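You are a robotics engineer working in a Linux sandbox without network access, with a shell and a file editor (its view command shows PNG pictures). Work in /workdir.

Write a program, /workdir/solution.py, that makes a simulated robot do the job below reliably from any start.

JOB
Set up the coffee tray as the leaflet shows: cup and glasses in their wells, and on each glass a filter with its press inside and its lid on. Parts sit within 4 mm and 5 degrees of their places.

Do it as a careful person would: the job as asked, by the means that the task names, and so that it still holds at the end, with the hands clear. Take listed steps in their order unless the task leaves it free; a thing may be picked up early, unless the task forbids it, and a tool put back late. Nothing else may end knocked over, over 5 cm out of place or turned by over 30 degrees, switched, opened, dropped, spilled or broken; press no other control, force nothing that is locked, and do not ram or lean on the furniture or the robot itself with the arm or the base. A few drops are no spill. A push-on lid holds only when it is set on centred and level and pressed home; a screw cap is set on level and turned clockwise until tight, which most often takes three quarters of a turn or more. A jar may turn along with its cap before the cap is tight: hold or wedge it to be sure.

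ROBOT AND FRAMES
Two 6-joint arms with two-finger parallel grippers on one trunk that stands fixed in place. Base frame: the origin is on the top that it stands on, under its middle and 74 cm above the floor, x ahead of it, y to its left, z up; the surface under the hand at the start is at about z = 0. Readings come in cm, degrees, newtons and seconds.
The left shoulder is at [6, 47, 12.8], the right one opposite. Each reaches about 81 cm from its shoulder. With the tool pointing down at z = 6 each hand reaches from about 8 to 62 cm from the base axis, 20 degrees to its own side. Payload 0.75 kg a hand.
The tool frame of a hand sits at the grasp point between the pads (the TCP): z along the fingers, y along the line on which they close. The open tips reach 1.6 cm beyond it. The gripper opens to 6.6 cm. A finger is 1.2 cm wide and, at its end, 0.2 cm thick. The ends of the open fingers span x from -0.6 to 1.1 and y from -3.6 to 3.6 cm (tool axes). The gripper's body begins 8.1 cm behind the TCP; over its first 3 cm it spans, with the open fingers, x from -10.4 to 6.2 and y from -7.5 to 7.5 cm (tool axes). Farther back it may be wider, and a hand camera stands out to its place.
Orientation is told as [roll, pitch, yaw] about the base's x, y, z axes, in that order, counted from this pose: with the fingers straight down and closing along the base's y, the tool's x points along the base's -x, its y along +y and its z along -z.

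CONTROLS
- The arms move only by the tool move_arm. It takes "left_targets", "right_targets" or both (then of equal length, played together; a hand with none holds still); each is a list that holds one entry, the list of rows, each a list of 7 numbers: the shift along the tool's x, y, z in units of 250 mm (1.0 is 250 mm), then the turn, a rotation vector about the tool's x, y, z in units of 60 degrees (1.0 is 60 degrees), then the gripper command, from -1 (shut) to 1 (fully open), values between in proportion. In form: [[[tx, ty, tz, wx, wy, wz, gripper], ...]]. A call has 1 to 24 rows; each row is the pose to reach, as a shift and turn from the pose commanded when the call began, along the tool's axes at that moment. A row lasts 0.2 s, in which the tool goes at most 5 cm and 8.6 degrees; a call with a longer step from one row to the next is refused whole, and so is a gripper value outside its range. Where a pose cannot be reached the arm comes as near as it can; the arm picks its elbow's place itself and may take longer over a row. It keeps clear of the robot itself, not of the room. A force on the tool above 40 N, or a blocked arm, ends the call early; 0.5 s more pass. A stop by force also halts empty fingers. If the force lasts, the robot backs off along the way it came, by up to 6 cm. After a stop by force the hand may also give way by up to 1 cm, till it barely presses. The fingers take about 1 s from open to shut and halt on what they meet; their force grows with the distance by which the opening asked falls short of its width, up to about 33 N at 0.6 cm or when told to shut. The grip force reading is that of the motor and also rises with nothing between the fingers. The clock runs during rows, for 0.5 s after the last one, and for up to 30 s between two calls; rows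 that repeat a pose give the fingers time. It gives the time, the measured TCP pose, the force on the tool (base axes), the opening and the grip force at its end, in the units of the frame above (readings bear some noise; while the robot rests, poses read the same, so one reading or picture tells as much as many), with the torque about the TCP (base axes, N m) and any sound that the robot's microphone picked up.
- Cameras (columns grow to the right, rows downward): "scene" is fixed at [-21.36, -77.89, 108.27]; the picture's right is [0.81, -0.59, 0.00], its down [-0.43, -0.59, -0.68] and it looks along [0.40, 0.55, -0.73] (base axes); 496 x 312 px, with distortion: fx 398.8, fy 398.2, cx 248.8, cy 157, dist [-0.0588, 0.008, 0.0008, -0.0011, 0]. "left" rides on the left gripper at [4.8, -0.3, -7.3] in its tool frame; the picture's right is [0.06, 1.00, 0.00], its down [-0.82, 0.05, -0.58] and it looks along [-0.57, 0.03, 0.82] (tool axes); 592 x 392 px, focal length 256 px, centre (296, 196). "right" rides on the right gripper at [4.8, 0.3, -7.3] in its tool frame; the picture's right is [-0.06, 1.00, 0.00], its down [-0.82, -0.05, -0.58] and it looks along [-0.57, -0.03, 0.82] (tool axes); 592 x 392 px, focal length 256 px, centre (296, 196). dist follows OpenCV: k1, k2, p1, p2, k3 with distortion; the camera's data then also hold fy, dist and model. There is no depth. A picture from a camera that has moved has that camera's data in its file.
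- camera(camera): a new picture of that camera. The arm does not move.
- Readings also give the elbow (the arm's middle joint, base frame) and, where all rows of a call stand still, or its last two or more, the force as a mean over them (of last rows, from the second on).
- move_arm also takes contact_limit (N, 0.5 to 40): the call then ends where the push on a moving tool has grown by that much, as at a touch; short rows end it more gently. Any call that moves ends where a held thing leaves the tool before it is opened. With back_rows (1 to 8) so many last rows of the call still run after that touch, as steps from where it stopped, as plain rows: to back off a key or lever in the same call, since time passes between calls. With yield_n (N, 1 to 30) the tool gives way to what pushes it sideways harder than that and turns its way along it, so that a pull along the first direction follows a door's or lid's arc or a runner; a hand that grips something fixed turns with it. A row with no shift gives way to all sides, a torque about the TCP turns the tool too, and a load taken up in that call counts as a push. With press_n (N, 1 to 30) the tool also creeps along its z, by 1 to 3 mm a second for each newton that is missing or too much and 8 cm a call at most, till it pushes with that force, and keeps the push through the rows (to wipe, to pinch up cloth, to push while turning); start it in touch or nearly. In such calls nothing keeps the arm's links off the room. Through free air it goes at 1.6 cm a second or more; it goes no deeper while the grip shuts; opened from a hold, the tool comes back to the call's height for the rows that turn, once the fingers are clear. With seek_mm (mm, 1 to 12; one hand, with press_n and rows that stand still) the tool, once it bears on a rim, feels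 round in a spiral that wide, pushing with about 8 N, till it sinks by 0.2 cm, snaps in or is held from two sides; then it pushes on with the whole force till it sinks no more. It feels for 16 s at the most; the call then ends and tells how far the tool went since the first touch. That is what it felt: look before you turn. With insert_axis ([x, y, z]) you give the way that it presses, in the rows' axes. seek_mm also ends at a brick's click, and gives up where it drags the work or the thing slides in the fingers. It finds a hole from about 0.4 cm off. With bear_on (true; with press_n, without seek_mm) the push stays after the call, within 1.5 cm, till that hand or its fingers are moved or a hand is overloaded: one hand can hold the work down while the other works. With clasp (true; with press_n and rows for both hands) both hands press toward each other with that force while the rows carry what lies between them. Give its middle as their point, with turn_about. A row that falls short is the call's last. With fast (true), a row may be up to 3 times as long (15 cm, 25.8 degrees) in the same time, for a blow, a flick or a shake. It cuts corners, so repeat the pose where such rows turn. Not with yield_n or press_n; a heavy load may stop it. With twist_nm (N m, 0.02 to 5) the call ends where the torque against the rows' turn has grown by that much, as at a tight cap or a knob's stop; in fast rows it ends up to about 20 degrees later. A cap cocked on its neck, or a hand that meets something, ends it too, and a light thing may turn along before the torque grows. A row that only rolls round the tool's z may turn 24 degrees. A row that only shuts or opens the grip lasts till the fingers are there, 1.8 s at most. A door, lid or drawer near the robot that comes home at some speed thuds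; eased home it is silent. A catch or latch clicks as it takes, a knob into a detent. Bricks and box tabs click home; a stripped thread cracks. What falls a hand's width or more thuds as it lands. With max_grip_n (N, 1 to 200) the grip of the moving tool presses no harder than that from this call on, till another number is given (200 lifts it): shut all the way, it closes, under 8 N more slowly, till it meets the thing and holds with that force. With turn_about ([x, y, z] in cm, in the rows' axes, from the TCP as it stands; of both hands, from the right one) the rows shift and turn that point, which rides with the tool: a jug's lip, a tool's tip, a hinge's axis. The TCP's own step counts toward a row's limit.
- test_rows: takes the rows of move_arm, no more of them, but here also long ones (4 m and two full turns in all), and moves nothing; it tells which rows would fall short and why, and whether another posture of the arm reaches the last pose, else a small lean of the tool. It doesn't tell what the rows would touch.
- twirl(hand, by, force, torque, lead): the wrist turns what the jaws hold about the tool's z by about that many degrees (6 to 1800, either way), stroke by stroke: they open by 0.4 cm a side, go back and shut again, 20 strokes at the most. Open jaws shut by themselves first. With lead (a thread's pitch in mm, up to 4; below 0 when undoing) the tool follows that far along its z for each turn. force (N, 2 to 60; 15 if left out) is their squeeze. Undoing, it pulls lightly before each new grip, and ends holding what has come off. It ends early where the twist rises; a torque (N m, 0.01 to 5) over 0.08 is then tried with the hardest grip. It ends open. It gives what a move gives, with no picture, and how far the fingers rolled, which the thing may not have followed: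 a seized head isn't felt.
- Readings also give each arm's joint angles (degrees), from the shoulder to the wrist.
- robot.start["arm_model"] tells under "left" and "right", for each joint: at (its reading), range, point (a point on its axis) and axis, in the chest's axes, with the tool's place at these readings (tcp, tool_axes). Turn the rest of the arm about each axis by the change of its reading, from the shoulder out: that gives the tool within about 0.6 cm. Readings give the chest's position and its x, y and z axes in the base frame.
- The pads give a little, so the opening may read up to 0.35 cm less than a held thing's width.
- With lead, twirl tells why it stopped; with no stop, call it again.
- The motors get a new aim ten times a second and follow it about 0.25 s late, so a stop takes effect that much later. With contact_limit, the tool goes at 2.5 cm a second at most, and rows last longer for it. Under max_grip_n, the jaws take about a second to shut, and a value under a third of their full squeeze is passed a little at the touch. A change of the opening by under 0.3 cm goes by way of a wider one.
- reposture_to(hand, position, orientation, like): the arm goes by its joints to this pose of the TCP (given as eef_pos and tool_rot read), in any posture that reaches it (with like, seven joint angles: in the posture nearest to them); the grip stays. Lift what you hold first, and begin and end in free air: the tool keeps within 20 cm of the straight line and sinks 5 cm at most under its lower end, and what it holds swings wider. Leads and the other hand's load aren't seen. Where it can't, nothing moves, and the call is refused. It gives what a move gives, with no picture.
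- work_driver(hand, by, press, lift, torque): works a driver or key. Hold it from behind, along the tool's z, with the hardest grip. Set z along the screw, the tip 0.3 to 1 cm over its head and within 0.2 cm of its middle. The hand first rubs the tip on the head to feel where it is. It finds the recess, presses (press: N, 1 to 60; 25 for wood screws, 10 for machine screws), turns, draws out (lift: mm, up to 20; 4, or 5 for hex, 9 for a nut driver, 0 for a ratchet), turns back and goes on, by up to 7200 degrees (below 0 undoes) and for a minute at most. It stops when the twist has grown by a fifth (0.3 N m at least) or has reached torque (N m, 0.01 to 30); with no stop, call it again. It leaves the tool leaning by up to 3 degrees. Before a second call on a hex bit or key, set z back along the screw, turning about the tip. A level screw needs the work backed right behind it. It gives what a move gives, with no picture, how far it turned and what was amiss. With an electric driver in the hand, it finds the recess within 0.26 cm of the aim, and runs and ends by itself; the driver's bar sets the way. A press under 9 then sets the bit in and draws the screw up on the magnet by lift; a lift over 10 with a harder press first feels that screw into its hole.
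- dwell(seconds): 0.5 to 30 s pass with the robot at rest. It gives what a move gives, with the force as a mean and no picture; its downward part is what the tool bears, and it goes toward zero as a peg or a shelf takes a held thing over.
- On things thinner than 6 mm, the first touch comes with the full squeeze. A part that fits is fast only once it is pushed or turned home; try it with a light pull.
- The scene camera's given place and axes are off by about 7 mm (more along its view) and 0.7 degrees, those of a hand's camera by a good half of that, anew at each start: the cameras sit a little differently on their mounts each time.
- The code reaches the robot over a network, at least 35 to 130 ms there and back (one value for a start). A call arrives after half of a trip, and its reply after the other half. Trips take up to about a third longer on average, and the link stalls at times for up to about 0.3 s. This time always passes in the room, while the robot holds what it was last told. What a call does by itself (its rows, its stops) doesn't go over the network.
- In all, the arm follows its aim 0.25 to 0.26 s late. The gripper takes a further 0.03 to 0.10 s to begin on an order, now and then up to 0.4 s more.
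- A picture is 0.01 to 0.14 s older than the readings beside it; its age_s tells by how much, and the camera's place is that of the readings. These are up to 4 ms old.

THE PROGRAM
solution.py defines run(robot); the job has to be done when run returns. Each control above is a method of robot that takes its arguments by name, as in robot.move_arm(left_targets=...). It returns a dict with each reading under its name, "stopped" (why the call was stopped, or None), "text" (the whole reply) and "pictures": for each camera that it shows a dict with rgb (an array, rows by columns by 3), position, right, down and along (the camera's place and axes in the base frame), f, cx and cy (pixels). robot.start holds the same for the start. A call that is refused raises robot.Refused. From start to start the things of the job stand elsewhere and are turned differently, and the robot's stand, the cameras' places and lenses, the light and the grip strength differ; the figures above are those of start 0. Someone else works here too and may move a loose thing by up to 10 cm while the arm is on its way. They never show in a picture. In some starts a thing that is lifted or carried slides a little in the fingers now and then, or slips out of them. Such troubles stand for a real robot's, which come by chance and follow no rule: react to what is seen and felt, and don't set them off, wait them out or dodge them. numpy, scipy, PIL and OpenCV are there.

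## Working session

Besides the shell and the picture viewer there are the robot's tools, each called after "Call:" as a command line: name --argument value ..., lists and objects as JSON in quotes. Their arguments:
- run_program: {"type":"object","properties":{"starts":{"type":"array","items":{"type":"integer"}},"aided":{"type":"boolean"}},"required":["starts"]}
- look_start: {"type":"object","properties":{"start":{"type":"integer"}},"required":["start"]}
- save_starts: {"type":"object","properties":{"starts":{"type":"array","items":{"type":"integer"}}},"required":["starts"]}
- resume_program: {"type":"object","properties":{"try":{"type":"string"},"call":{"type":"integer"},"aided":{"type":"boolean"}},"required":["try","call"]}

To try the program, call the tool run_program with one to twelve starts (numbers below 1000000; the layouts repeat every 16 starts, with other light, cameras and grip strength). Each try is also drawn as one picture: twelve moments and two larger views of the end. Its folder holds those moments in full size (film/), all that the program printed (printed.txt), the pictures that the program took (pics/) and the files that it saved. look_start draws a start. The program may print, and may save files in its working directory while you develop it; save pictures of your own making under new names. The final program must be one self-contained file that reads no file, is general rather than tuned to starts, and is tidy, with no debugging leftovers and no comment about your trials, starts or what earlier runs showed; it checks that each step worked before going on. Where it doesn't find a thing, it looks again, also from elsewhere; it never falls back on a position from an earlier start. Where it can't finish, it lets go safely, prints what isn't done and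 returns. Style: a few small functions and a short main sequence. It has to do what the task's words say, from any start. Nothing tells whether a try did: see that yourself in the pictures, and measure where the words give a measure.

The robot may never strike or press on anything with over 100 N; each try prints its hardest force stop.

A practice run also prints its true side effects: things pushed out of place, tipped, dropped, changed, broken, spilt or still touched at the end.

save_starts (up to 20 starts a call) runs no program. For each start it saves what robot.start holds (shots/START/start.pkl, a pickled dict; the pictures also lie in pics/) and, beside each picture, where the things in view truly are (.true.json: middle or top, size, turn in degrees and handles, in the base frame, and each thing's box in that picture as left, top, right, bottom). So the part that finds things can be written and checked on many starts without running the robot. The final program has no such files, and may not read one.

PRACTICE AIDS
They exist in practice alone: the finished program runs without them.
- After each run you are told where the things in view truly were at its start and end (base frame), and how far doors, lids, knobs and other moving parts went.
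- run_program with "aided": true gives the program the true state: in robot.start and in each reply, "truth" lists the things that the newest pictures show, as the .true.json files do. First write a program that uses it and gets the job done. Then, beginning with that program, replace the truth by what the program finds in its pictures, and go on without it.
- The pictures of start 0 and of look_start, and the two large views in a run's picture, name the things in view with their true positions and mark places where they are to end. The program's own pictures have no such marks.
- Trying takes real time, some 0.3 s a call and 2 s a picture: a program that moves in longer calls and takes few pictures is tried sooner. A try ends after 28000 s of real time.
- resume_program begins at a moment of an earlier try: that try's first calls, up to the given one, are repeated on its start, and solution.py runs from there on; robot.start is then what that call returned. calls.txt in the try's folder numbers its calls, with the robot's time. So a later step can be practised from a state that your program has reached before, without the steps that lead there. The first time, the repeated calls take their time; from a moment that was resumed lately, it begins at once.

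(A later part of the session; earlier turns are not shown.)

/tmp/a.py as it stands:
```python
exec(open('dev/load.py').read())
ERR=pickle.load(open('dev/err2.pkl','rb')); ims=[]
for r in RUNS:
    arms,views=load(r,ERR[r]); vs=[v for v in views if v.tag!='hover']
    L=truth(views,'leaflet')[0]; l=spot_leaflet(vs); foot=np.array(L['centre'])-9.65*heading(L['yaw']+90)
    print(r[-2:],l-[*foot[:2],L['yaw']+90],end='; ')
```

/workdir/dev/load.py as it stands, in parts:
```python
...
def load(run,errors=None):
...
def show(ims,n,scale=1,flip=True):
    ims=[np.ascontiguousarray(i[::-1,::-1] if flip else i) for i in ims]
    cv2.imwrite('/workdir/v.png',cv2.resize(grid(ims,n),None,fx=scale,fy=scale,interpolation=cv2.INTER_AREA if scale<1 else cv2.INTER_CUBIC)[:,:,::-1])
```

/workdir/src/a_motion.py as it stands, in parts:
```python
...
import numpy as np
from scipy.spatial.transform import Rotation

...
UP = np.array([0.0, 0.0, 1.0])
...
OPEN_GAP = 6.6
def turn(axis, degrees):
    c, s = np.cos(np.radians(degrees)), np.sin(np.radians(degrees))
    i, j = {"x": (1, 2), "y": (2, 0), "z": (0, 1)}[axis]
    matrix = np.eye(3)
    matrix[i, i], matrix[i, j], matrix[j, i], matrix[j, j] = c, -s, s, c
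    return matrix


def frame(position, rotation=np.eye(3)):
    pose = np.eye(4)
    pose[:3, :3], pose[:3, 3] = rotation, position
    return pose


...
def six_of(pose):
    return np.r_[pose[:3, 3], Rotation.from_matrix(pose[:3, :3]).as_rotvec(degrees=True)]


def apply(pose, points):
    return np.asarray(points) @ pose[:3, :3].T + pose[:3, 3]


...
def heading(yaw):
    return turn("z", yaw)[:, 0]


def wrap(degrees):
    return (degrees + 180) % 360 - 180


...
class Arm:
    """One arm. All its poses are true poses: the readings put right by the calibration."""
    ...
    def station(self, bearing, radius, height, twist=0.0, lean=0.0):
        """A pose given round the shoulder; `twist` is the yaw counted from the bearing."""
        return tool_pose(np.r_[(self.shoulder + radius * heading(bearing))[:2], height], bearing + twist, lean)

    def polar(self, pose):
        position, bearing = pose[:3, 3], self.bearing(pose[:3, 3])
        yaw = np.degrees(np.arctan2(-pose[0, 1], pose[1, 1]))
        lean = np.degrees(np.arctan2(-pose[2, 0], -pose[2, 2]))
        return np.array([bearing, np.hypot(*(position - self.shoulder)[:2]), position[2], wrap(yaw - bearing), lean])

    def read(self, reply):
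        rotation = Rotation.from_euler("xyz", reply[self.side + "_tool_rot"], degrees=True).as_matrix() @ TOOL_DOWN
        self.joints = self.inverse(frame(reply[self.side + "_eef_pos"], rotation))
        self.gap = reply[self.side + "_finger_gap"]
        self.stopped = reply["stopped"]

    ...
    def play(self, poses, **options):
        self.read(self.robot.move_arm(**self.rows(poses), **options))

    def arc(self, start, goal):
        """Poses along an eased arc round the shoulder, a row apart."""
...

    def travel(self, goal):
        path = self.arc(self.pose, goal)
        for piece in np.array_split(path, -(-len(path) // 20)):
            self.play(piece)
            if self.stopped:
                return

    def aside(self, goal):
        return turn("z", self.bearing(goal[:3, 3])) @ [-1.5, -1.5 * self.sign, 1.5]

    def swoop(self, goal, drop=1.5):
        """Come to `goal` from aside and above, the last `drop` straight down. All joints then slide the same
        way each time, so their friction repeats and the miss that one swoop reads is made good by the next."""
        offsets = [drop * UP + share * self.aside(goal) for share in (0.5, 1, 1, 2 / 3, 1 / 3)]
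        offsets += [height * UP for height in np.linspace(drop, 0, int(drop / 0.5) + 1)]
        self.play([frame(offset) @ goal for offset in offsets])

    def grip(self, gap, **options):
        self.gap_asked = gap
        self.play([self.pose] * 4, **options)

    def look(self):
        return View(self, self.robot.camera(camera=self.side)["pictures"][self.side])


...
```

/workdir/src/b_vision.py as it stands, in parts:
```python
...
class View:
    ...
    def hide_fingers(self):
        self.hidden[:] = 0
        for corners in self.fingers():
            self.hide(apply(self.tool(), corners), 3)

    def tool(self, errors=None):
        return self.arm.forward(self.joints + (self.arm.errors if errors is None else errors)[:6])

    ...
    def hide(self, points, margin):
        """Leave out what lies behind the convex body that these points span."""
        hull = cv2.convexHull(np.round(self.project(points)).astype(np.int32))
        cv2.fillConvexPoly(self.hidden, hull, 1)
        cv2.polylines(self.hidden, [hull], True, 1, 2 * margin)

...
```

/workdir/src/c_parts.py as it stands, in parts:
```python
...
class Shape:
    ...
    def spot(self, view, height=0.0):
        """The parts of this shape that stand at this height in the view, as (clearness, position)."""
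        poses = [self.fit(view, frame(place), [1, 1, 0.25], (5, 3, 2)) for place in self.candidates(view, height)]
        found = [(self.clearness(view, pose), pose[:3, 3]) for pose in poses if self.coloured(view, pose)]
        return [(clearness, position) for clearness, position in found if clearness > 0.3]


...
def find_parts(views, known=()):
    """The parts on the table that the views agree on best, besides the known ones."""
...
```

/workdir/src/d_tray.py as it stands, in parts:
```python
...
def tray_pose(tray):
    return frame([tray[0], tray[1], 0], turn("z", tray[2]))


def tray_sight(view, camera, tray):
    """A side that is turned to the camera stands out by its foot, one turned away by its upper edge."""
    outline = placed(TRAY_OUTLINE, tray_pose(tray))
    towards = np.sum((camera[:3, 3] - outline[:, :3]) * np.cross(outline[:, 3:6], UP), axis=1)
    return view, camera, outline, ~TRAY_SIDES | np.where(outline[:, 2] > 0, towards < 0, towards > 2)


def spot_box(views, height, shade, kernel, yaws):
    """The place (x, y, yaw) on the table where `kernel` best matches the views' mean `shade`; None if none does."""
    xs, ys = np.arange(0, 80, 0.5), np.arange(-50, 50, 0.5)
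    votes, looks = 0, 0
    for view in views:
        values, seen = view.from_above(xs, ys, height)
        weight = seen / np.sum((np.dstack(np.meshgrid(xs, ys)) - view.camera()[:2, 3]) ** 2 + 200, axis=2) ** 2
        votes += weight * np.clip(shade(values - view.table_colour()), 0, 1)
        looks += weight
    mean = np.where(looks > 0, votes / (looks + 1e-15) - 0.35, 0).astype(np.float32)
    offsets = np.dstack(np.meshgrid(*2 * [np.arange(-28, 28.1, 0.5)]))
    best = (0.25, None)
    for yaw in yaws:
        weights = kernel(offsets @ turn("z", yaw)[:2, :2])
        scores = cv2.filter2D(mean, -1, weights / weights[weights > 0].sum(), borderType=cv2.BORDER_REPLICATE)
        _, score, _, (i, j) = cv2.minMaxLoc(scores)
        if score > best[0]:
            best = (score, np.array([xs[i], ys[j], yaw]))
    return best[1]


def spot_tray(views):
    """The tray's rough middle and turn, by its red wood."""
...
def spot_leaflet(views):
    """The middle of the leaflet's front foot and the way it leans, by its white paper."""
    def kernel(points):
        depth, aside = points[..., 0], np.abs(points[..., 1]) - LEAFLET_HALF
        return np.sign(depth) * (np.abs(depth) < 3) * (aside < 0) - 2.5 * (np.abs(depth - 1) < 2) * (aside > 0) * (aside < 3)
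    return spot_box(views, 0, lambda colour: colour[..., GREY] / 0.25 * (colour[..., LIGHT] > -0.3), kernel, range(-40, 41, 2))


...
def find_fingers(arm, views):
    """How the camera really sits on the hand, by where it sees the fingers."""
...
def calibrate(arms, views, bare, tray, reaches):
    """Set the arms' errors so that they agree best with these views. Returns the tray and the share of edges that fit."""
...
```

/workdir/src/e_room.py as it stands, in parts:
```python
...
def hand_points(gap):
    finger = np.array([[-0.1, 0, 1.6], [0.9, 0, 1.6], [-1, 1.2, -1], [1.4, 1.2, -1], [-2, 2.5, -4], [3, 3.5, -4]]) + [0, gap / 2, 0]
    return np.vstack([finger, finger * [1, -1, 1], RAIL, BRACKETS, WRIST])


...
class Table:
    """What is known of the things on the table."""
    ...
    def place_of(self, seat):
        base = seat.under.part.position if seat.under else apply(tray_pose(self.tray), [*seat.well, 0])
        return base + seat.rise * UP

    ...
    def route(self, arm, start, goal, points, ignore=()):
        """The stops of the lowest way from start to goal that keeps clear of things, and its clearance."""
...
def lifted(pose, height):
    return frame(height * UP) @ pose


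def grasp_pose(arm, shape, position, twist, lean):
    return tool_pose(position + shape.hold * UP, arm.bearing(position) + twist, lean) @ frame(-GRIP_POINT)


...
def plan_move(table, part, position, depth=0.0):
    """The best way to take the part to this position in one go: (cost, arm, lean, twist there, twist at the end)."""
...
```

```bash
cd /workdir && python3 - <<'E'
s=open('/workdir/src/d_tray.py').read()
s=s.replace("cv2.minMaxLoc(scores)","cv2.minMaxLoc(scores, ahead)")
s=s.replace("    best = (0.25, None)\n    for yaw in yaws","    ahead, best = np.outer(np.abs(ys) < 32, xs < 70).astype(np.uint8), (0.25, None)\n    for yaw in yaws")
open('/workdir/src/d_tray.py','w').write(s)
s=open('/workdir/src/a_motion.py').read()
s=s.replace('''    def travel(self, goal):
        path = self.arc(self.pose, goal)
''','''    def travel(self, *stops):
        path = [pose for start, goal in zip((self.pose, *stops), stops) for pose in self.arc(start, goal)]
''')
s=s.replace('''    def aside(self''','''    def rise(self, height):
        self.play([frame(step * UP) @ self.pose for step in np.linspace(0, height, int(height / 0.8) + 2)[1:]])

    def aside(self''')
open('/workdir/src/a_motion.py','w').write(s)
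E
python3 /tmp/a.py
cat > src/f_survey.py <<'E'


# ---------------------------------------------------------------- looking the table over

SWEEP = [(0, 21), (30, 21), (60, 21), (90, 21), (80, 40), (60, 40), (40, 40), (20, 40), (0, 40)]     # bearing, radius
TRAY_STATIONS = [(6, 19, 0, 0), (4, 13, 65, 0), (10, 12, 0, 18), (4, 13, -65, 0), (9, 17, 0, -14)]   # back, height, twist, lean


class Setback(Exception):
    """A step did not work out."""


def home(arm):
    return arm.station(0, 24, 29)


def sweep(arm, shift=0):
    """Pictures of the arm's side of the table, from high up."""
    views = []
    for bearing, radius in SWEEP:
        arm.travel(arm.station(arm.sign * (bearing - shift), radius + shift / 5, 28, 0, -12 if radius < 30 else 0))
        views.append(arm.look())
    return views


def study_tray(arm, tray):
    """Close pictures of the tray with the wrist in different postures."""
    bearing, radius, *_ = arm.polar(tray_pose(tray))
    views = []
    arm.travel(arm.station(bearing, 40, 24))
    for back, height, twist, lean in TRAY_STATIONS:
        poses = [arm.station(bearing, r, height, twist, lean) for r in np.arange(radius - back, 20, -1)]
        arm.travel(next(filter(arm.can_reach, poses)))
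        views.append(arm.look())
    arm.travel(arm.station(bearing, 38, 24), home(arm))
    return views


def set_up_arm(arm):
    """Calibrate the arm on its own fingers and on the tray. Returns its pictures and where it sees the tray."""
    for shift in (0, 10, -10):
        views = sweep(arm, shift)
        bare = {arm: find_fingers(arm, views)[::3]}
        rough, errors, guesses = spot_tray(views), arm.errors, []
        if rough is not None:
            close = study_tray(arm, rough)
            for flip in (0, 180):
                arm.errors = errors
                tray, _ = calibrate([arm], close[:1], bare, rough + [0, 0, flip], (24, 20, 16, 12, 8, 5, 3))
                tray, share = calibrate([arm], close, bare, tray, (16, 10, 6, 4, 2, 2))
                guesses.append((share, tray, arm.errors))
            share, tray, arm.errors = max(guesses, key=lambda guess: guess[0])
            if share > 0.65:
                for view in views + close:
                    view.hide_fingers()
                return views + close, tray
            arm.errors = errors
    raise Setback("the tray was not found")


def align_arms(arms, trays):
    """Turn the arms' zero bearings so that both see the tray in the same place, and return that place."""
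    def seen(turns):
        return np.array([[*(arm.shoulder + turn("z", by) @ (tray * [1, 1, 0] - arm.shoulder))[:2], tray[2] + by]
                         for arm, tray, by in zip(arms, trays, turns)])
    turns = least_squares(lambda turns: np.r_[wrap(np.subtract(*seen(turns))) * [1, 1, 0.5], 0.1 * turns], [0, 0]).x
    for arm, by in zip(arms, turns):
        arm.errors[0] += arm.sign * by
    first, second = seen(turns)
    return first + wrap(second - first) / 2


def survey(table):
    for arm in table.arms:
        arm.travel(home(arm))
    views, trays = zip(*map(set_up_arm, table.arms))
    table.tray, views = align_arms(table.arms, trays), sum(views, [])
    table.leaflet, table.parts = spot_leaflet(views), find_parts(views)
E
sed -i 's/^from scipy.spatial.transform import Rotation/from scipy.optimize import least_squares\nfrom scipy.spatial.transform import Rotation/' src/a_motion.py
cat > src/g_handle.py <<'E'


# ---------------------------------------------------------------- picking and placing

WIDE, FINE = (20, 14, 9, 5, 3, 2, 2), (6, 4, 2, 2)      # how far, in pixels, successive rounds of a fit seek edges


def note(*a): print(*[np.round(x, 2) if isinstance(x, (float, np.ndarray)) else x for x in a])


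def go(table, arm, goal, part=None, held=None):
    points = hand_points(arm.gap) if part is None else np.vstack([hand_points(arm.gap), apply(held, part.shape.hull)])
    stops, room = table.route(arm, arm.pose, goal, points, [part])
    if room < 1.5: note('  room', room)
    arm.travel(*stops)
    if arm.stopped:
        raise Setback(arm.stopped)


def pin_down(part, view, reaches=WIDE):
    pose = part.shape.fit(view, frame(part.position), [1, 1, 0.25], reaches)
    clearness = part.shape.clearness(view, pose)
    note('  pin', part.kind, pose[:3, 3] - part.position, clearness)
    part.position = pose[:3, 3]


def pick(table, arm, part, twist, lean):
    shape = part.shape
    above = max(part.seat.depth if part.seat else 0, shape.height - shape.hold) + 1.2

    def grasp():
        return grasp_pose(arm, shape, part.position, twist, lean)
    go(table, arm, lifted(grasp(), above + 3))
    arm.robot.tag = 'hover ' + part.kind
    found = shape.spot(arm.look(), part.position[2])
    if not found:
        raise Setback("not there")
    part.position = min((position for _, position in found), key=lambda position: np.linalg.norm(position - part.position))
    arm.gap_asked = min(shape.width + 2, OPEN_GAP)
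    arm.swoop(lifted(grasp(), above))
    arm.robot.tag = 'ready ' + part.kind
    pin_down(part, arm.look())
    arm.swoop(grasp(), above)
    arm.robot.tag = 'around ' + part.kind
    pin_down(part, arm.look())
    note('  miss', six_of(np.linalg.inv(grasp()) @ arm.pose))
    held = np.linalg.inv(arm.pose) @ frame(part.position, turn("z", arm.bearing(part.position) + twist))
    held[1, 3] = 0
    arm.grip(0)
    note('  gap', arm.gap)
    arm.rise(above + 2.5)
    arm.robot.tag = 'lifted ' + part.kind
    return in_hand(arm, part, held, arm.look())


def in_hand(arm, part, held, view):
    pose = part.shape.fit(view, view.tool() @ held, [0.5, 0.1, 0.5, 1, 5], WIDE)
    now = np.linalg.inv(view.tool()) @ pose
    note('  held', six_of(np.linalg.inv(held) @ now), part.shape.clearness(view, pose), arm.gap)
    return now


def pin_tray(table, view, near):
    camera = view.camera()
    for part in table.parts:
        if part.seat:
            view.hide(part.position + part.shape.hull, 3)

    def sights(x):
        _, _, outline, facing = tray_sight(view, camera, x[:3])
        outline[:, 2] += x[3]
        return [(view, camera, outline, facing & (np.linalg.norm(outline[:, :3] - near, axis=1) < 11))]
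    x, good, seen = fit(sights, np.r_[table.tray, 0], [1, 1, 2, 0.2], WIDE)
    note('  tray', x - np.r_[table.tray, 0], good, seen)
    table.tray = x[:3]
    return x[3]


def place(table, arm, part, held, seat, twist):
    shape, position = part.shape, table.place_of(seat)

    def goal():
        return frame(position, turn("z", arm.bearing(position) + twist)) @ np.linalg.inv(held)
    points = np.vstack([hand_points(arm.gap), apply(held, shape.hull)])
    towards = np.sign(arm.bearing(arm.pose[:3, 3]) - arm.bearing(position)) or 1
    peeks = [frame(8 * side * heading(arm.bearing(position) + twist + 90) - back * heading(arm.bearing(position))) @ lifted(goal(), seat.depth + height)
             for height in (3, 6, 9, 12) for back in (0.8, 3) for side in (towards, -towards)]
    peek = max(peeks, key=lambda pose: min(MARGIN, table.room(arm, [pose], points, [part])))
    go(table, arm, peek, part, held)
    arm.robot.tag = 'peek ' + part.kind
    view = arm.look()
    held = in_hand(arm, part, held, view)
    view.hide(apply(view.tool() @ held, shape.hull), 3)
    if seat.under:
        pin_down(seat.under.part, view)
        position = table.place_of(seat)
    else:
        position = pin_tray(table, view, position) * UP + table.place_of(seat)
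    go(table, arm, lifted(goal(), seat.depth + 3), part, held)
    arm.swoop(lifted(goal(), seat.depth + 1))
    arm.robot.tag = 'over ' + part.kind
    held = in_hand(arm, part, held, arm.look())
    arm.swoop(lifted(goal(), -0.3), seat.depth + 1.3)
    note('  down', (arm.pose @ held)[:3, 3] - position, arm.stopped)
    arm.robot.tag = 'down ' + part.kind
    held = in_hand(arm, part, held, arm.look())
    note('  down', (arm.pose @ held)[:3, 3] - position)
    arm.grip(min(arm.gap + 1.0, OPEN_GAP))
    arm.rise(shape.height - shape.hold + 4.5)
    arm.grip(OPEN_GAP)
    part.position, part.seat, seat.part = position, seat, part
    arm.robot.tag = 'after ' + part.kind
    pin_down(part, arm.look())
E
cat > src/h_main.py <<'E'


def body(robot):
    table = Table([Arm(robot, side) for side in ("left", "right")])
    robot.tag = 'survey'
    survey(table)
    robot.state = [arm.errors for arm in table.arms]
    for kind in COUNTS:
        seats, parts = ([thing for thing in things if thing.kind == kind] for things in (table.seats, table.parts))
        def cost(order): return sum(min(plan_move(table, p, table.place_of(s), s.depth)[0], 50) for p, s in zip(order, seats))
        for part, seat in zip(min(parts, parts[::-1], key=cost), seats):
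            _, arm, lean, first, last = plan_move(table, part, table.place_of(seat), seat.depth)
            note(kind, arm.side, lean, first, last)
            for other in table.arms:
                if other is not arm and np.linalg.norm((other.pose - home(other))[:3, 3]) > 5:
                    go(table, other, home(other))
            place(table, arm, part, pick(table, arm, part, first, lean), seat, last)
    for arm in table.arms:
        go(table, arm, home(arm))
E
cat > src/rec.py <<'E'


import pickle, traceback
class Recorder:
    def __init__(self, robot):
        self._r = robot; self.start = robot.start; self.Refused = robot.Refused; self.log = [('start', {}, robot.start)]; self.tag = ''; self.state = None
        self.truth = robot.start.get('truth')
    def __getattr__(self, name):
        f = getattr(self._r, name)
        def call(**kw):
            o = f(**kw); self.log.append((name, dict(kw, tag=self.tag, state=self.state), o)); self.truth = o.get('truth', self.truth); return o
        return call
    def dump(self):
        pickle.dump(self.log, open('log.pkl', 'wb'))
NOTES = []
def note(*a): NOTES.append('%d ' % len(REC.log) + ' '.join(str(np.round(x, 2) if isinstance(x, (float, np.ndarray)) else x) for x in a))
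def run(robot):
    global REC
    np.set_printoptions(suppress=True, linewidth=200)
    REC = robot = Recorder(robot)
    try: body(robot)
    except Exception: note(traceback.format_exc()); print(traceback.format_exc()[-300:])
    finally: robot.dump(); open('notes.txt', 'w').write('\n'.join(NOTES))
E
cat > build.sh <<'E'
cd /workdir; cat src/[a-h]_*.py src/rec.py > solution.py
E
sh build.sh; python3 -c "import solution"
```

```text
t0 [ 0.38 -1.02 -1.  ]; t1 [ 0.21 -0.04 -1.  ]; t2 [-0.16 -0.29 -3.  ]; t3 [-0.17  0.31 -1.  ]; t4 [ 0.15 -1.    0.  ]; t5 [ 0.23 -0.13  0.  ]; t6 [-0.05  0.33  1.  ]; t7 [-0.49  0.04  1.  ]; t8 [ 0.84  0.36  2.  ]; t9 [ 0.45  0.5   0.  ]; 10 [ 0.51  0.44 -1.  ]; 11 [-0.26  0.46  2.  ]; 12 [ 0.11  0.66  1.  ]; 13 [ 0.83  0.73  0.  ]; 15 [ 0.05 -0.47  1.  ]; 
```

Call:
run_program --starts '[1,7]' --aided true

```text
start 1: the program ran to its end; ended at 172 s after 106 calls; force stops 0; side effects: none; picture: runs/011_start1/film.png
truly, at the start (base frame, cm): coffee tray middle [30.9, -0.6, 0.8], turned -86.0 degrees; coffee glass middle [36.0, 23.1, 3.9], turned 163.0 degrees; coffee filter middle [14.4, 16.3, 2.9], turned -168.0 degrees; filter press middle [44.7, 25.1, 1.9], turned -176.0 degrees; filter lid middle [39.3, 39.1, 1.7], turned 112.0 degrees; coffee glass middle [46.7, -35.6, 3.9], turned 155.0 degrees; coffee filter middle [42.0, -24.2, 2.9], turned -92.0 degrees; filter press middle [45.6, 0.8, 1.9], turned 83.0 degrees; filter lid middle [22.2, -35.6, 1.7], turned -84.0 degrees; green tea cup middle [19.0, -23.7, 2.2], turned -166.0 degrees; leaflet middle [63.4, 5.2, 13.3], turned -95.0 degrees
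truly, at the end (base frame, cm): coffee tray middle [30.9, -0.6, 0.8], turned -86.0 degrees; coffee glass middle [44.0, 18.9, 3.9], turned 158.0 degrees; coffee filter middle [14.4, 16.3, 2.9], turned -168.0 degrees; filter press middle [44.7, 25.1, 1.9], turned -176.0 degrees; filter lid middle [39.3, 39.1, 1.7], turned 112.0 degrees; coffee glass middle [32.5, -9.1, 4.7], turned -159.0 degrees; coffee filter middle [42.0, -24.2, 2.9], turned -92.0 degrees; filter press middle [45.6, 0.8, 1.9], turned 83.0 degrees; filter lid middle [22.2, -35.6, 1.7], turned -84.0 degrees; green tea cup middle [28.1, -0.7, 3.0], turned -160.0 degrees; leaflet middle [63.4, 5.2, 13.3], turned -95.0 degrees
lf.truth = o.get('truth', self.truth); return o
           ~~~~~~~~~~~~^^
Refused: row 1 steps farther than a row can; nothing moved

start 7: the program ran to its end; ended at 396 s after 255 calls; force stops 0; side effects: none; picture: runs/011_start7/film.png
truly, at the start (base frame, cm): coffee tray middle [31.9, 3.2, 0.8], turned -86.0 degrees; coffee glass middle [34.5, 24.8, 3.9], turned 64.0 degrees; coffee filter middle [51.8, 30.6, 2.9], turned -96.0 degrees; filter press middle [31.0, 36.9, 1.9], turned -5.0 degrees; filter lid middle [23.7, 24.4, 1.7], turned 95.0 degrees; coffee glass middle [43.7, -35.3, 3.9], turned -172.0 degrees; coffee filter middle [25.6, -25.0, 2.9], turned -167.0 degrees; filter press middle [46.9, -1.2, 1.9], turned 115.0 degrees; filter lid middle [19.5, -42.3, 1.7], turned -31.0 degrees; green tea cup middle [16.9, -4.7, 2.2], turned 108.0 degrees; leaflet middle [63.1, -3.2, 13.3], turned -85.0 degrees
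truly, at the end (base frame, cm): coffee tray middle [31.9, 3.2, 0.8], turned -86.0 degrees; coffee glass middle [32.4, 11.7, 4.7], turned 48.0 degrees; coffee filter middle [32.2, 11.6, 10.8], turned -131.0 degrees; filter lid middle [32.2, 11.7, 14.7], turned 93.0 degrees; coffee glass middle [33.6, -5.2, 4.7], turned -133.0 degrees; coffee filter middle [33.6, -5.1, 10.8], turned -157.0 degrees; filter lid middle [33.6, -5.2, 14.7], turned 10.0 degrees; green tea cup middle [29.2, 3.0, 3.0], turned 124.0 degrees
```

```bash
cd /workdir && cat runs/011_start7/notes.txt | cut -c1-100; echo; head -48 runs/011_start1/notes.txt | tail -22 | cut -c1-100
```

```text
64 cup left 0 0 0
69   pin cup [-0.04  0.03  0.01] 0.87
71   pin cup [ 0.01 -0.04 -0.03] 0.73
71   miss [ 0.09 -0.06  0.02 -0.01  0.05 -0.18]
72   gap 4.71
74   held [ 0.15  0.01  0.25  0.12 -1.84 -0.  ] 0.7 4.71
76   held [-0.01  0.01  0.02  0.16 -0.   -0.  ] 0.64 4.71
76   tray [ 0.02  0.17 -0.27  0.01] 62 72
79   held [ 0.02 -0.02  0.02 -0.06 -0.24  0.  ] 0.58 4.71
80   down [ 0.08 -0.02 -0.08] None
81   held [-0.06  0.    0.04  0.01  0.58 -0.  ] 0.6 4.71
81   down [ 0.05  0.03 -0.04]
85   pin cup [-0.03  0.13  0.05] 0.86
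85 glass right 0 0 0
90   pin glass [ 0.04  0.   -0.07] 0.93
92   pin glass [-0.02  0.01  0.03] 0.77
92   miss [ 0.02 -0.08  0.08 -0.06  0.16 -0.15]
93   gap 5.58
95   held [ 0.04  0.01  0.04  0.26 -0.37 -0.  ] 0.71 5.58
97   held [-0.03  0.    0.01 -0.    0.19 -0.  ] 0.59 5.58
97   tray [-0.1  -0.35  0.91  0.03] 54 62
100   held [-0.   -0.    0.01 -0.02 -0.03 -0.  ] 0.72 5.58
101   down [-0.01  0.14 -0.14] None
102   held [-0.03  0.   -0.    0.03  0.35  0.  ] 0.72 5.58
102   down [-0.03  0.11 -0.14]
106   pin glass [ 0.02 -0.05 -0.15] 0.96
106 glass left 0 0 0
111   pin glass [-0.02  0.01 -0.01] 0.89
113   pin glass [0.02 0.01 0.02] 0.77
113   miss [ 0.02 -0.06 -0.02  0.07  0.24 -0.16]
114   gap 5.55
116   held [-0.   -0.01  0.11 -0.21 -0.29 -0.  ] 0.67 5.55
118   held [ 0.04 -0.   -0.02  0.04 -0.23 -0.  ] 0.55 5.55
118   tray [ 0.04  0.35 -0.98  0.06] 58 64
121   held [-0.    0.    0.01  0.04  0.    0.  ] 0.76 5.55
122   down [ 0.06 -0.07 -0.14] None
123   held [-0.03 -0.    0.01 -0.03  0.2  -0.  ] 0.72 5.55
123   down [ 0.04 -0.05 -0.13]
127   pin glass [ 0.06 -0.03 -0.14] 0.87
127 filter right 0 0 0
132   pin filter [-0.02  0.02 -0.02] 0.98
134   pin filter [0.03 0.   0.02] 0.96
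134   miss [-0.03  0.09  0.02 -0.16 -0.05 -0.25]
135   gap 5.02
137   held [ 0.1   0.02  0.14  0.46 -0.54 -0.  ] 0.97 5.02
139   held [-0.01  0.03  0.01  0.38  0.09  0.  ] 0.88 5.02
139   pin glass [-0.05  0.11 -0.06] 0.73
142   held [-0.03 -0.02  0.01 -0.15  0.23 -0.  ] 0.97 5.02
143   down [0.04 0.19 0.22] None
144   held [-0.03 -0.    0.01 -0.04  0.58  0.  ] 0.97 5.02
144   down [0.03 0.16 0.23]
148   pin filter [ 0.05 -0.06  0.17] 0.95
148 filter left 0 0 0
153   pin filter [0.   0.02 0.02] 0.96
155   pin filter [-0.   -0.03 -0.01] 0.94
155   miss [-0.12  0.03 -0.01 -0.02 -0.15 -0.01]
156   gap 5.05
158   held [ 0.11 -0.    0.1  -0.02 -0.75 -0.  ] 0.97 5.05
160   held [-0.03 -0.03  0.02 -0.31  0.16 -0.  ] 0.85 5.05
160   pin glass [-0.04 -0.04 -0.03] 0.64
163   held [-0.02  0.02  0.01  0.12  0.14 -0.  ] 0.92 5.05
164   down [ 0.08 -0.11  0.15] None
165   held [-0.    0.01  0.    0.07  0.08 -0.  ] 0.95 5.05
165   down [ 0.08 -0.1   0.15]
169   pin filter [ 0.08 -0.1   0.17] 0.98
169 press right 16 0 0
175   pin press [ 0.04  0.04 -0.07] 0.95
177   pin press [ 0.04  0.03 -0.05] 0.93
177   miss [ 0.06  0.11 -0.15 -0.06  0.25 -0.24]
178   gap 1.05
180   held [ 0.08 -0.02  0.2  -0.08 -0.27 -0.  ] 0.9 1.05
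182   held [-0.08  0.02  0.13  0.1   1.23  0.  ] 0.56 1.05
182   pin filter [-0.01  0.02 -0.  ] 0.93
185   held [ 0.1  -0.01 -0.13  0.02 -1.61  0.  ] 0.88 1.05
186   down [0.14 0.37 0.44] None
187   held [ 0.01  0.    0.05  0.04 -0.64 -0.  ] 0.16 1.05
187   down [0.15 0.38 0.49]
191   pin press [0.28 0.39 0.03] 0.12
191 press left 0 0 0
196   pin press [-0.01  0.02 -0.01] 0.79
198   pin press [ 0.04 -0.01 -0.01] 0.89
198   miss [ 0.05  0.04 -0.    0.14  0.05  0.12]
199   gap 1.05
201   held [ 0.09  0.02  0.13  0.15 -1.06  0.  ] 0.85 1.05
203   held [-0.05 -0.02  0.07 -0.08  0.93  0.  ] 0.63 1.05
203   pin filter [-0.02  0.01  0.03] 0.93
206   held [ 0.01  0.01 -0.03 -0.08 -0.15 -0.  ] 0.59 1.05
207   down [ 0.04 -0.24  0.49] None
208   held [ 0.03 -0.   -0.02  0.02 -0.19 -0.  ] 0.11 1.05
208   down [ 0.05 -0.27  0.47]
212   pin press [ 0.04 -0.31  0.  ] 0.14
212 lid right 0 0 0
217   pin lid [ 0.02  0.04 -0.01] 0.9
219   pin lid [ 0.03 -0.01 -0.02] 0.87
219   miss [-0.02  0.05 -0.11 -0.06 -0.25 -0.08]
220   gap 1.33
222   held [ 0.36 -0.   -0.16 -0.1  -3.69 -0.  ] 0.83 1.33
224   held [ 0.02 -0.01 -0.1   0.02 -0.82 -0.  ] 0.74 1.33
224   pin filter [0.04 0.03 0.06] 0.87
227   held [ 0.04  0.02  0.34  0.08 -3.39  0.  ] 0.61 1.33
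228   down [-0.01  0.11 -0.06] None
229   held [-0.04 -0.02 -0.05  0.01  0.39  0.  ] 0.56 1.33
229   down [-0.01  0.07 -0.11]
233   pin lid [ 0.02 -0.05  0.01] 0.67
233 lid left 0 0 0
238   pin lid [-0.01  0.02 -0.  ] 0.88
240   pin lid [ 0.01 -0.   -0.02] 0.83
240   miss [-0.   -0.05 -0.03  0.14 -0.17 -0.22]
241   gap 1.36
243   held [ 0.1   0.01  0.14  0.06 -0.46  0.  ] 0.77 1.36
245   held [ 0.03  0.02 -0.04  0.12 -0.1  -0.  ] 0.7 1.36
245   pin filter [-0.16  0.11  0.06] 0.91
248   held [-0.02 -0.01  0.04 -0.03 -0.19  0.  ] 0.66 1.36
249   down [ 0.    0.04 -0.15] None
250   held [ 0.03  0.01 -0.03  0.07 -0.05 -0.  ] 0.62 1.36
250   down [ 0.03  0.02 -0.19]
254   pin lid [-0.01  0.   -0.18] 0.78

103 glass left 0 0 0
106 Traceback (most recent call last):
  File "solution.py", line 885, in run
    try: body(robot)
         ~~~~^^^^^^^
  File "solution.py", line 862, in body
    place(table, arm, part, pick(table, arm, part, first, lean), seat, last)
                            ~~~~^^^^^^^^^^^^^^^^^^^^^^^^^^^^^^^
  File "solution.py", line 772, in pick
    arm.swoop(lifted(grasp(), above))
    ~~~~~~~~~^^^^^^^^^^^^^^^^^^^^^^^^
  File "solution.py", line 159, in swoop
    self.play([frame(offset) @ goal for offset in offsets])
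    ~~~~~~~~~^^^^^^^^^^^^^^^^^^^^^^^^^^^^^^^^^^^^^^^^^^^^^^
  File "solution.py", line 130, in play
    self.read(self.robot.move_arm(**self.rows(poses), **options))
              ~~~~~~~~~~~~~~~~~~~^^^^^^^^^^^^^^^^^^^^^^^^^^^^^^^
  File "solution.py", line 875, in call
    o = f(**kw); self.log.append((name, dict(kw, tag=self.tag, state=self.state), o)); self.truth = 
           ~~~~~~~~~~~~^^
```

View /workdir/runs/011_start7/film.png

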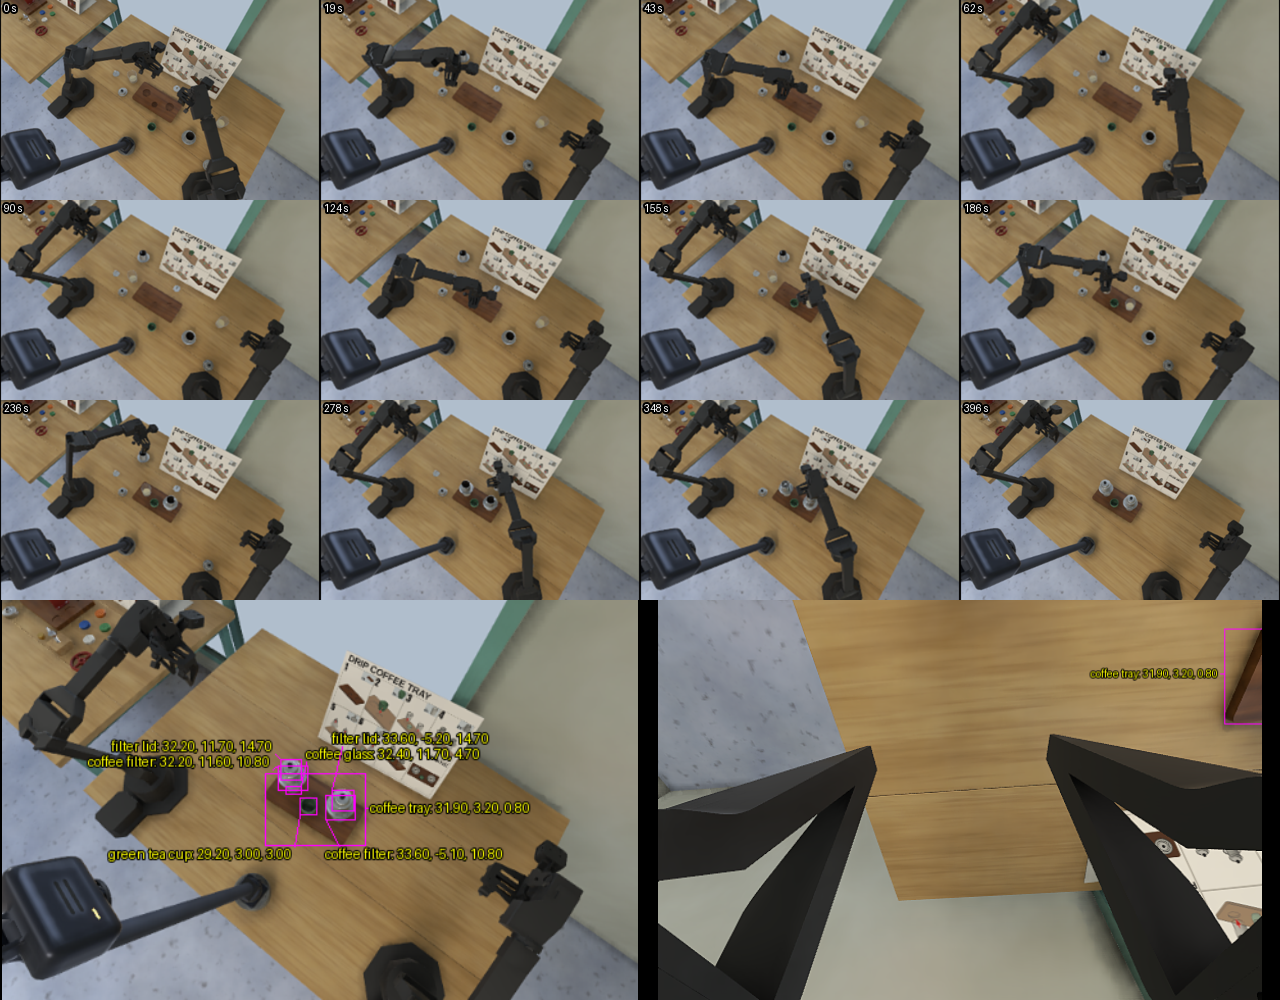

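```bash
cd /workdir && cat > dev/rl.py <<'E'
exec(open('/workdir/dev/load.py').read())
KIND={'coffee glass':'glass','coffee filter':'filter','filter press':'press','filter lid':'lid','green tea cup':'cup'}
def runlog(run):
    log=pickle.load(open(run+'/log.pkl','rb'))
    st=[l[1]['state'] for l in log if l[1].get('state') is not None]
    arms,views=load(run,dict(zip(('left','right'),st[-1])) if st else None)
    return log,arms,views
def crop(v,s=1.6): return cv2.resize(v.rgb[0:250,140:452],None,fx=s,fy=s,interpolation=cv2.INTER_CUBIC)
E
cat > /tmp/a.py <<'E'
exec(open('dev/rl.py').read())
log,arms,views=runlog('runs/011_start7')
vs=[v for v in views if v.tag.split()[-1] in('press','lid') and v.tag.split()[0] in ('peek','over','down','after')]
show([crop(v,1.25) for v in vs],4)
for v in views:
    if v.tag in('after press','down press'): print(v.tag,[(t['name'][-6:],t['centre'],t['tilt'],t['foot_top_z']) for t in v.truth if t['name'] in('filter press','coffee filter','coffee glass') and t['centre'][2]>4])
import collections
print(collections.Counter(k for l in log for k in l[2] if 'left_' not in k and 'right_' not in k))
print(log[228][2]['text'][:1500])
E
python3 /tmp/a.py
```

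```text
down press [(' glass', [32.4, 11.7, 4.7], 0, [0.8, 8.6]), ('filter', [32.4, 11.5, 10.8], 0, [7.9, 13.7]), (' glass', [33.6, -5.2, 4.7], 0, [0.8, 8.6]), ('filter', [33.6, -5.1, 10.8], 0, [7.9, 13.7]), (' press', [33.6, -5.1, 12.3], 0, [10.5, 14.2])]
after press [(' glass', [32.4, 11.7, 4.7], 0, [0.8, 8.6]), ('filter', [32.4, 11.5, 10.8], 0, [7.9, 13.7]), (' glass', [33.6, -5.2, 4.7], 0, [0.8, 8.6]), ('filter', [33.6, -5.1, 10.8], 0, [7.9, 13.7]), (' press', [33.6, -5.2, 12.4], 0, [10.5, 14.2])]
down press [(' glass', [32.4, 11.6, 4.7], 1, [0.8, 8.7]), ('filter', [32.4, 11.4, 10.8], 1, [7.9, 13.8]), (' press', [32.3, 11.4, 12.4], 1, [10.5, 14.2]), (' glass', [33.6, -5.2, 4.7], 0, [0.8, 8.6]), ('filter', [33.6, -5.1, 10.8], 0, [7.9, 13.7]), (' press', [33.6, -5.2, 12.4], 0, [10.5, 14.2])]
after press [(' glass', [32.4, 11.7, 4.7], 0, [0.8, 8.6]), ('filter', [32.2, 11.6, 10.8], 0, [7.9, 13.7]), (' press', [32.2, 11.5, 12.4], 0, [10.5, 14.2]), (' glass', [33.6, -5.2, 4.7], 0, [0.8, 8.6]), ('filter', [33.6, -5.1, 10.8], 0, [7.9, 13.7]), (' press', [33.6, -5.2, 12.4], 0, [10.5, 14.2])]
Counter({'stopped': 256, 'text': 256, 'truth': 256, 'pictures': 256, 'time': 156, 'chest position': 156, 'chest axes': 156, 'taken': 100, "left joints allow a turn about the tool's z of": 83, "right joints allow a turn about the tool's z of": 72, 'arm_model': 1})
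taken
```

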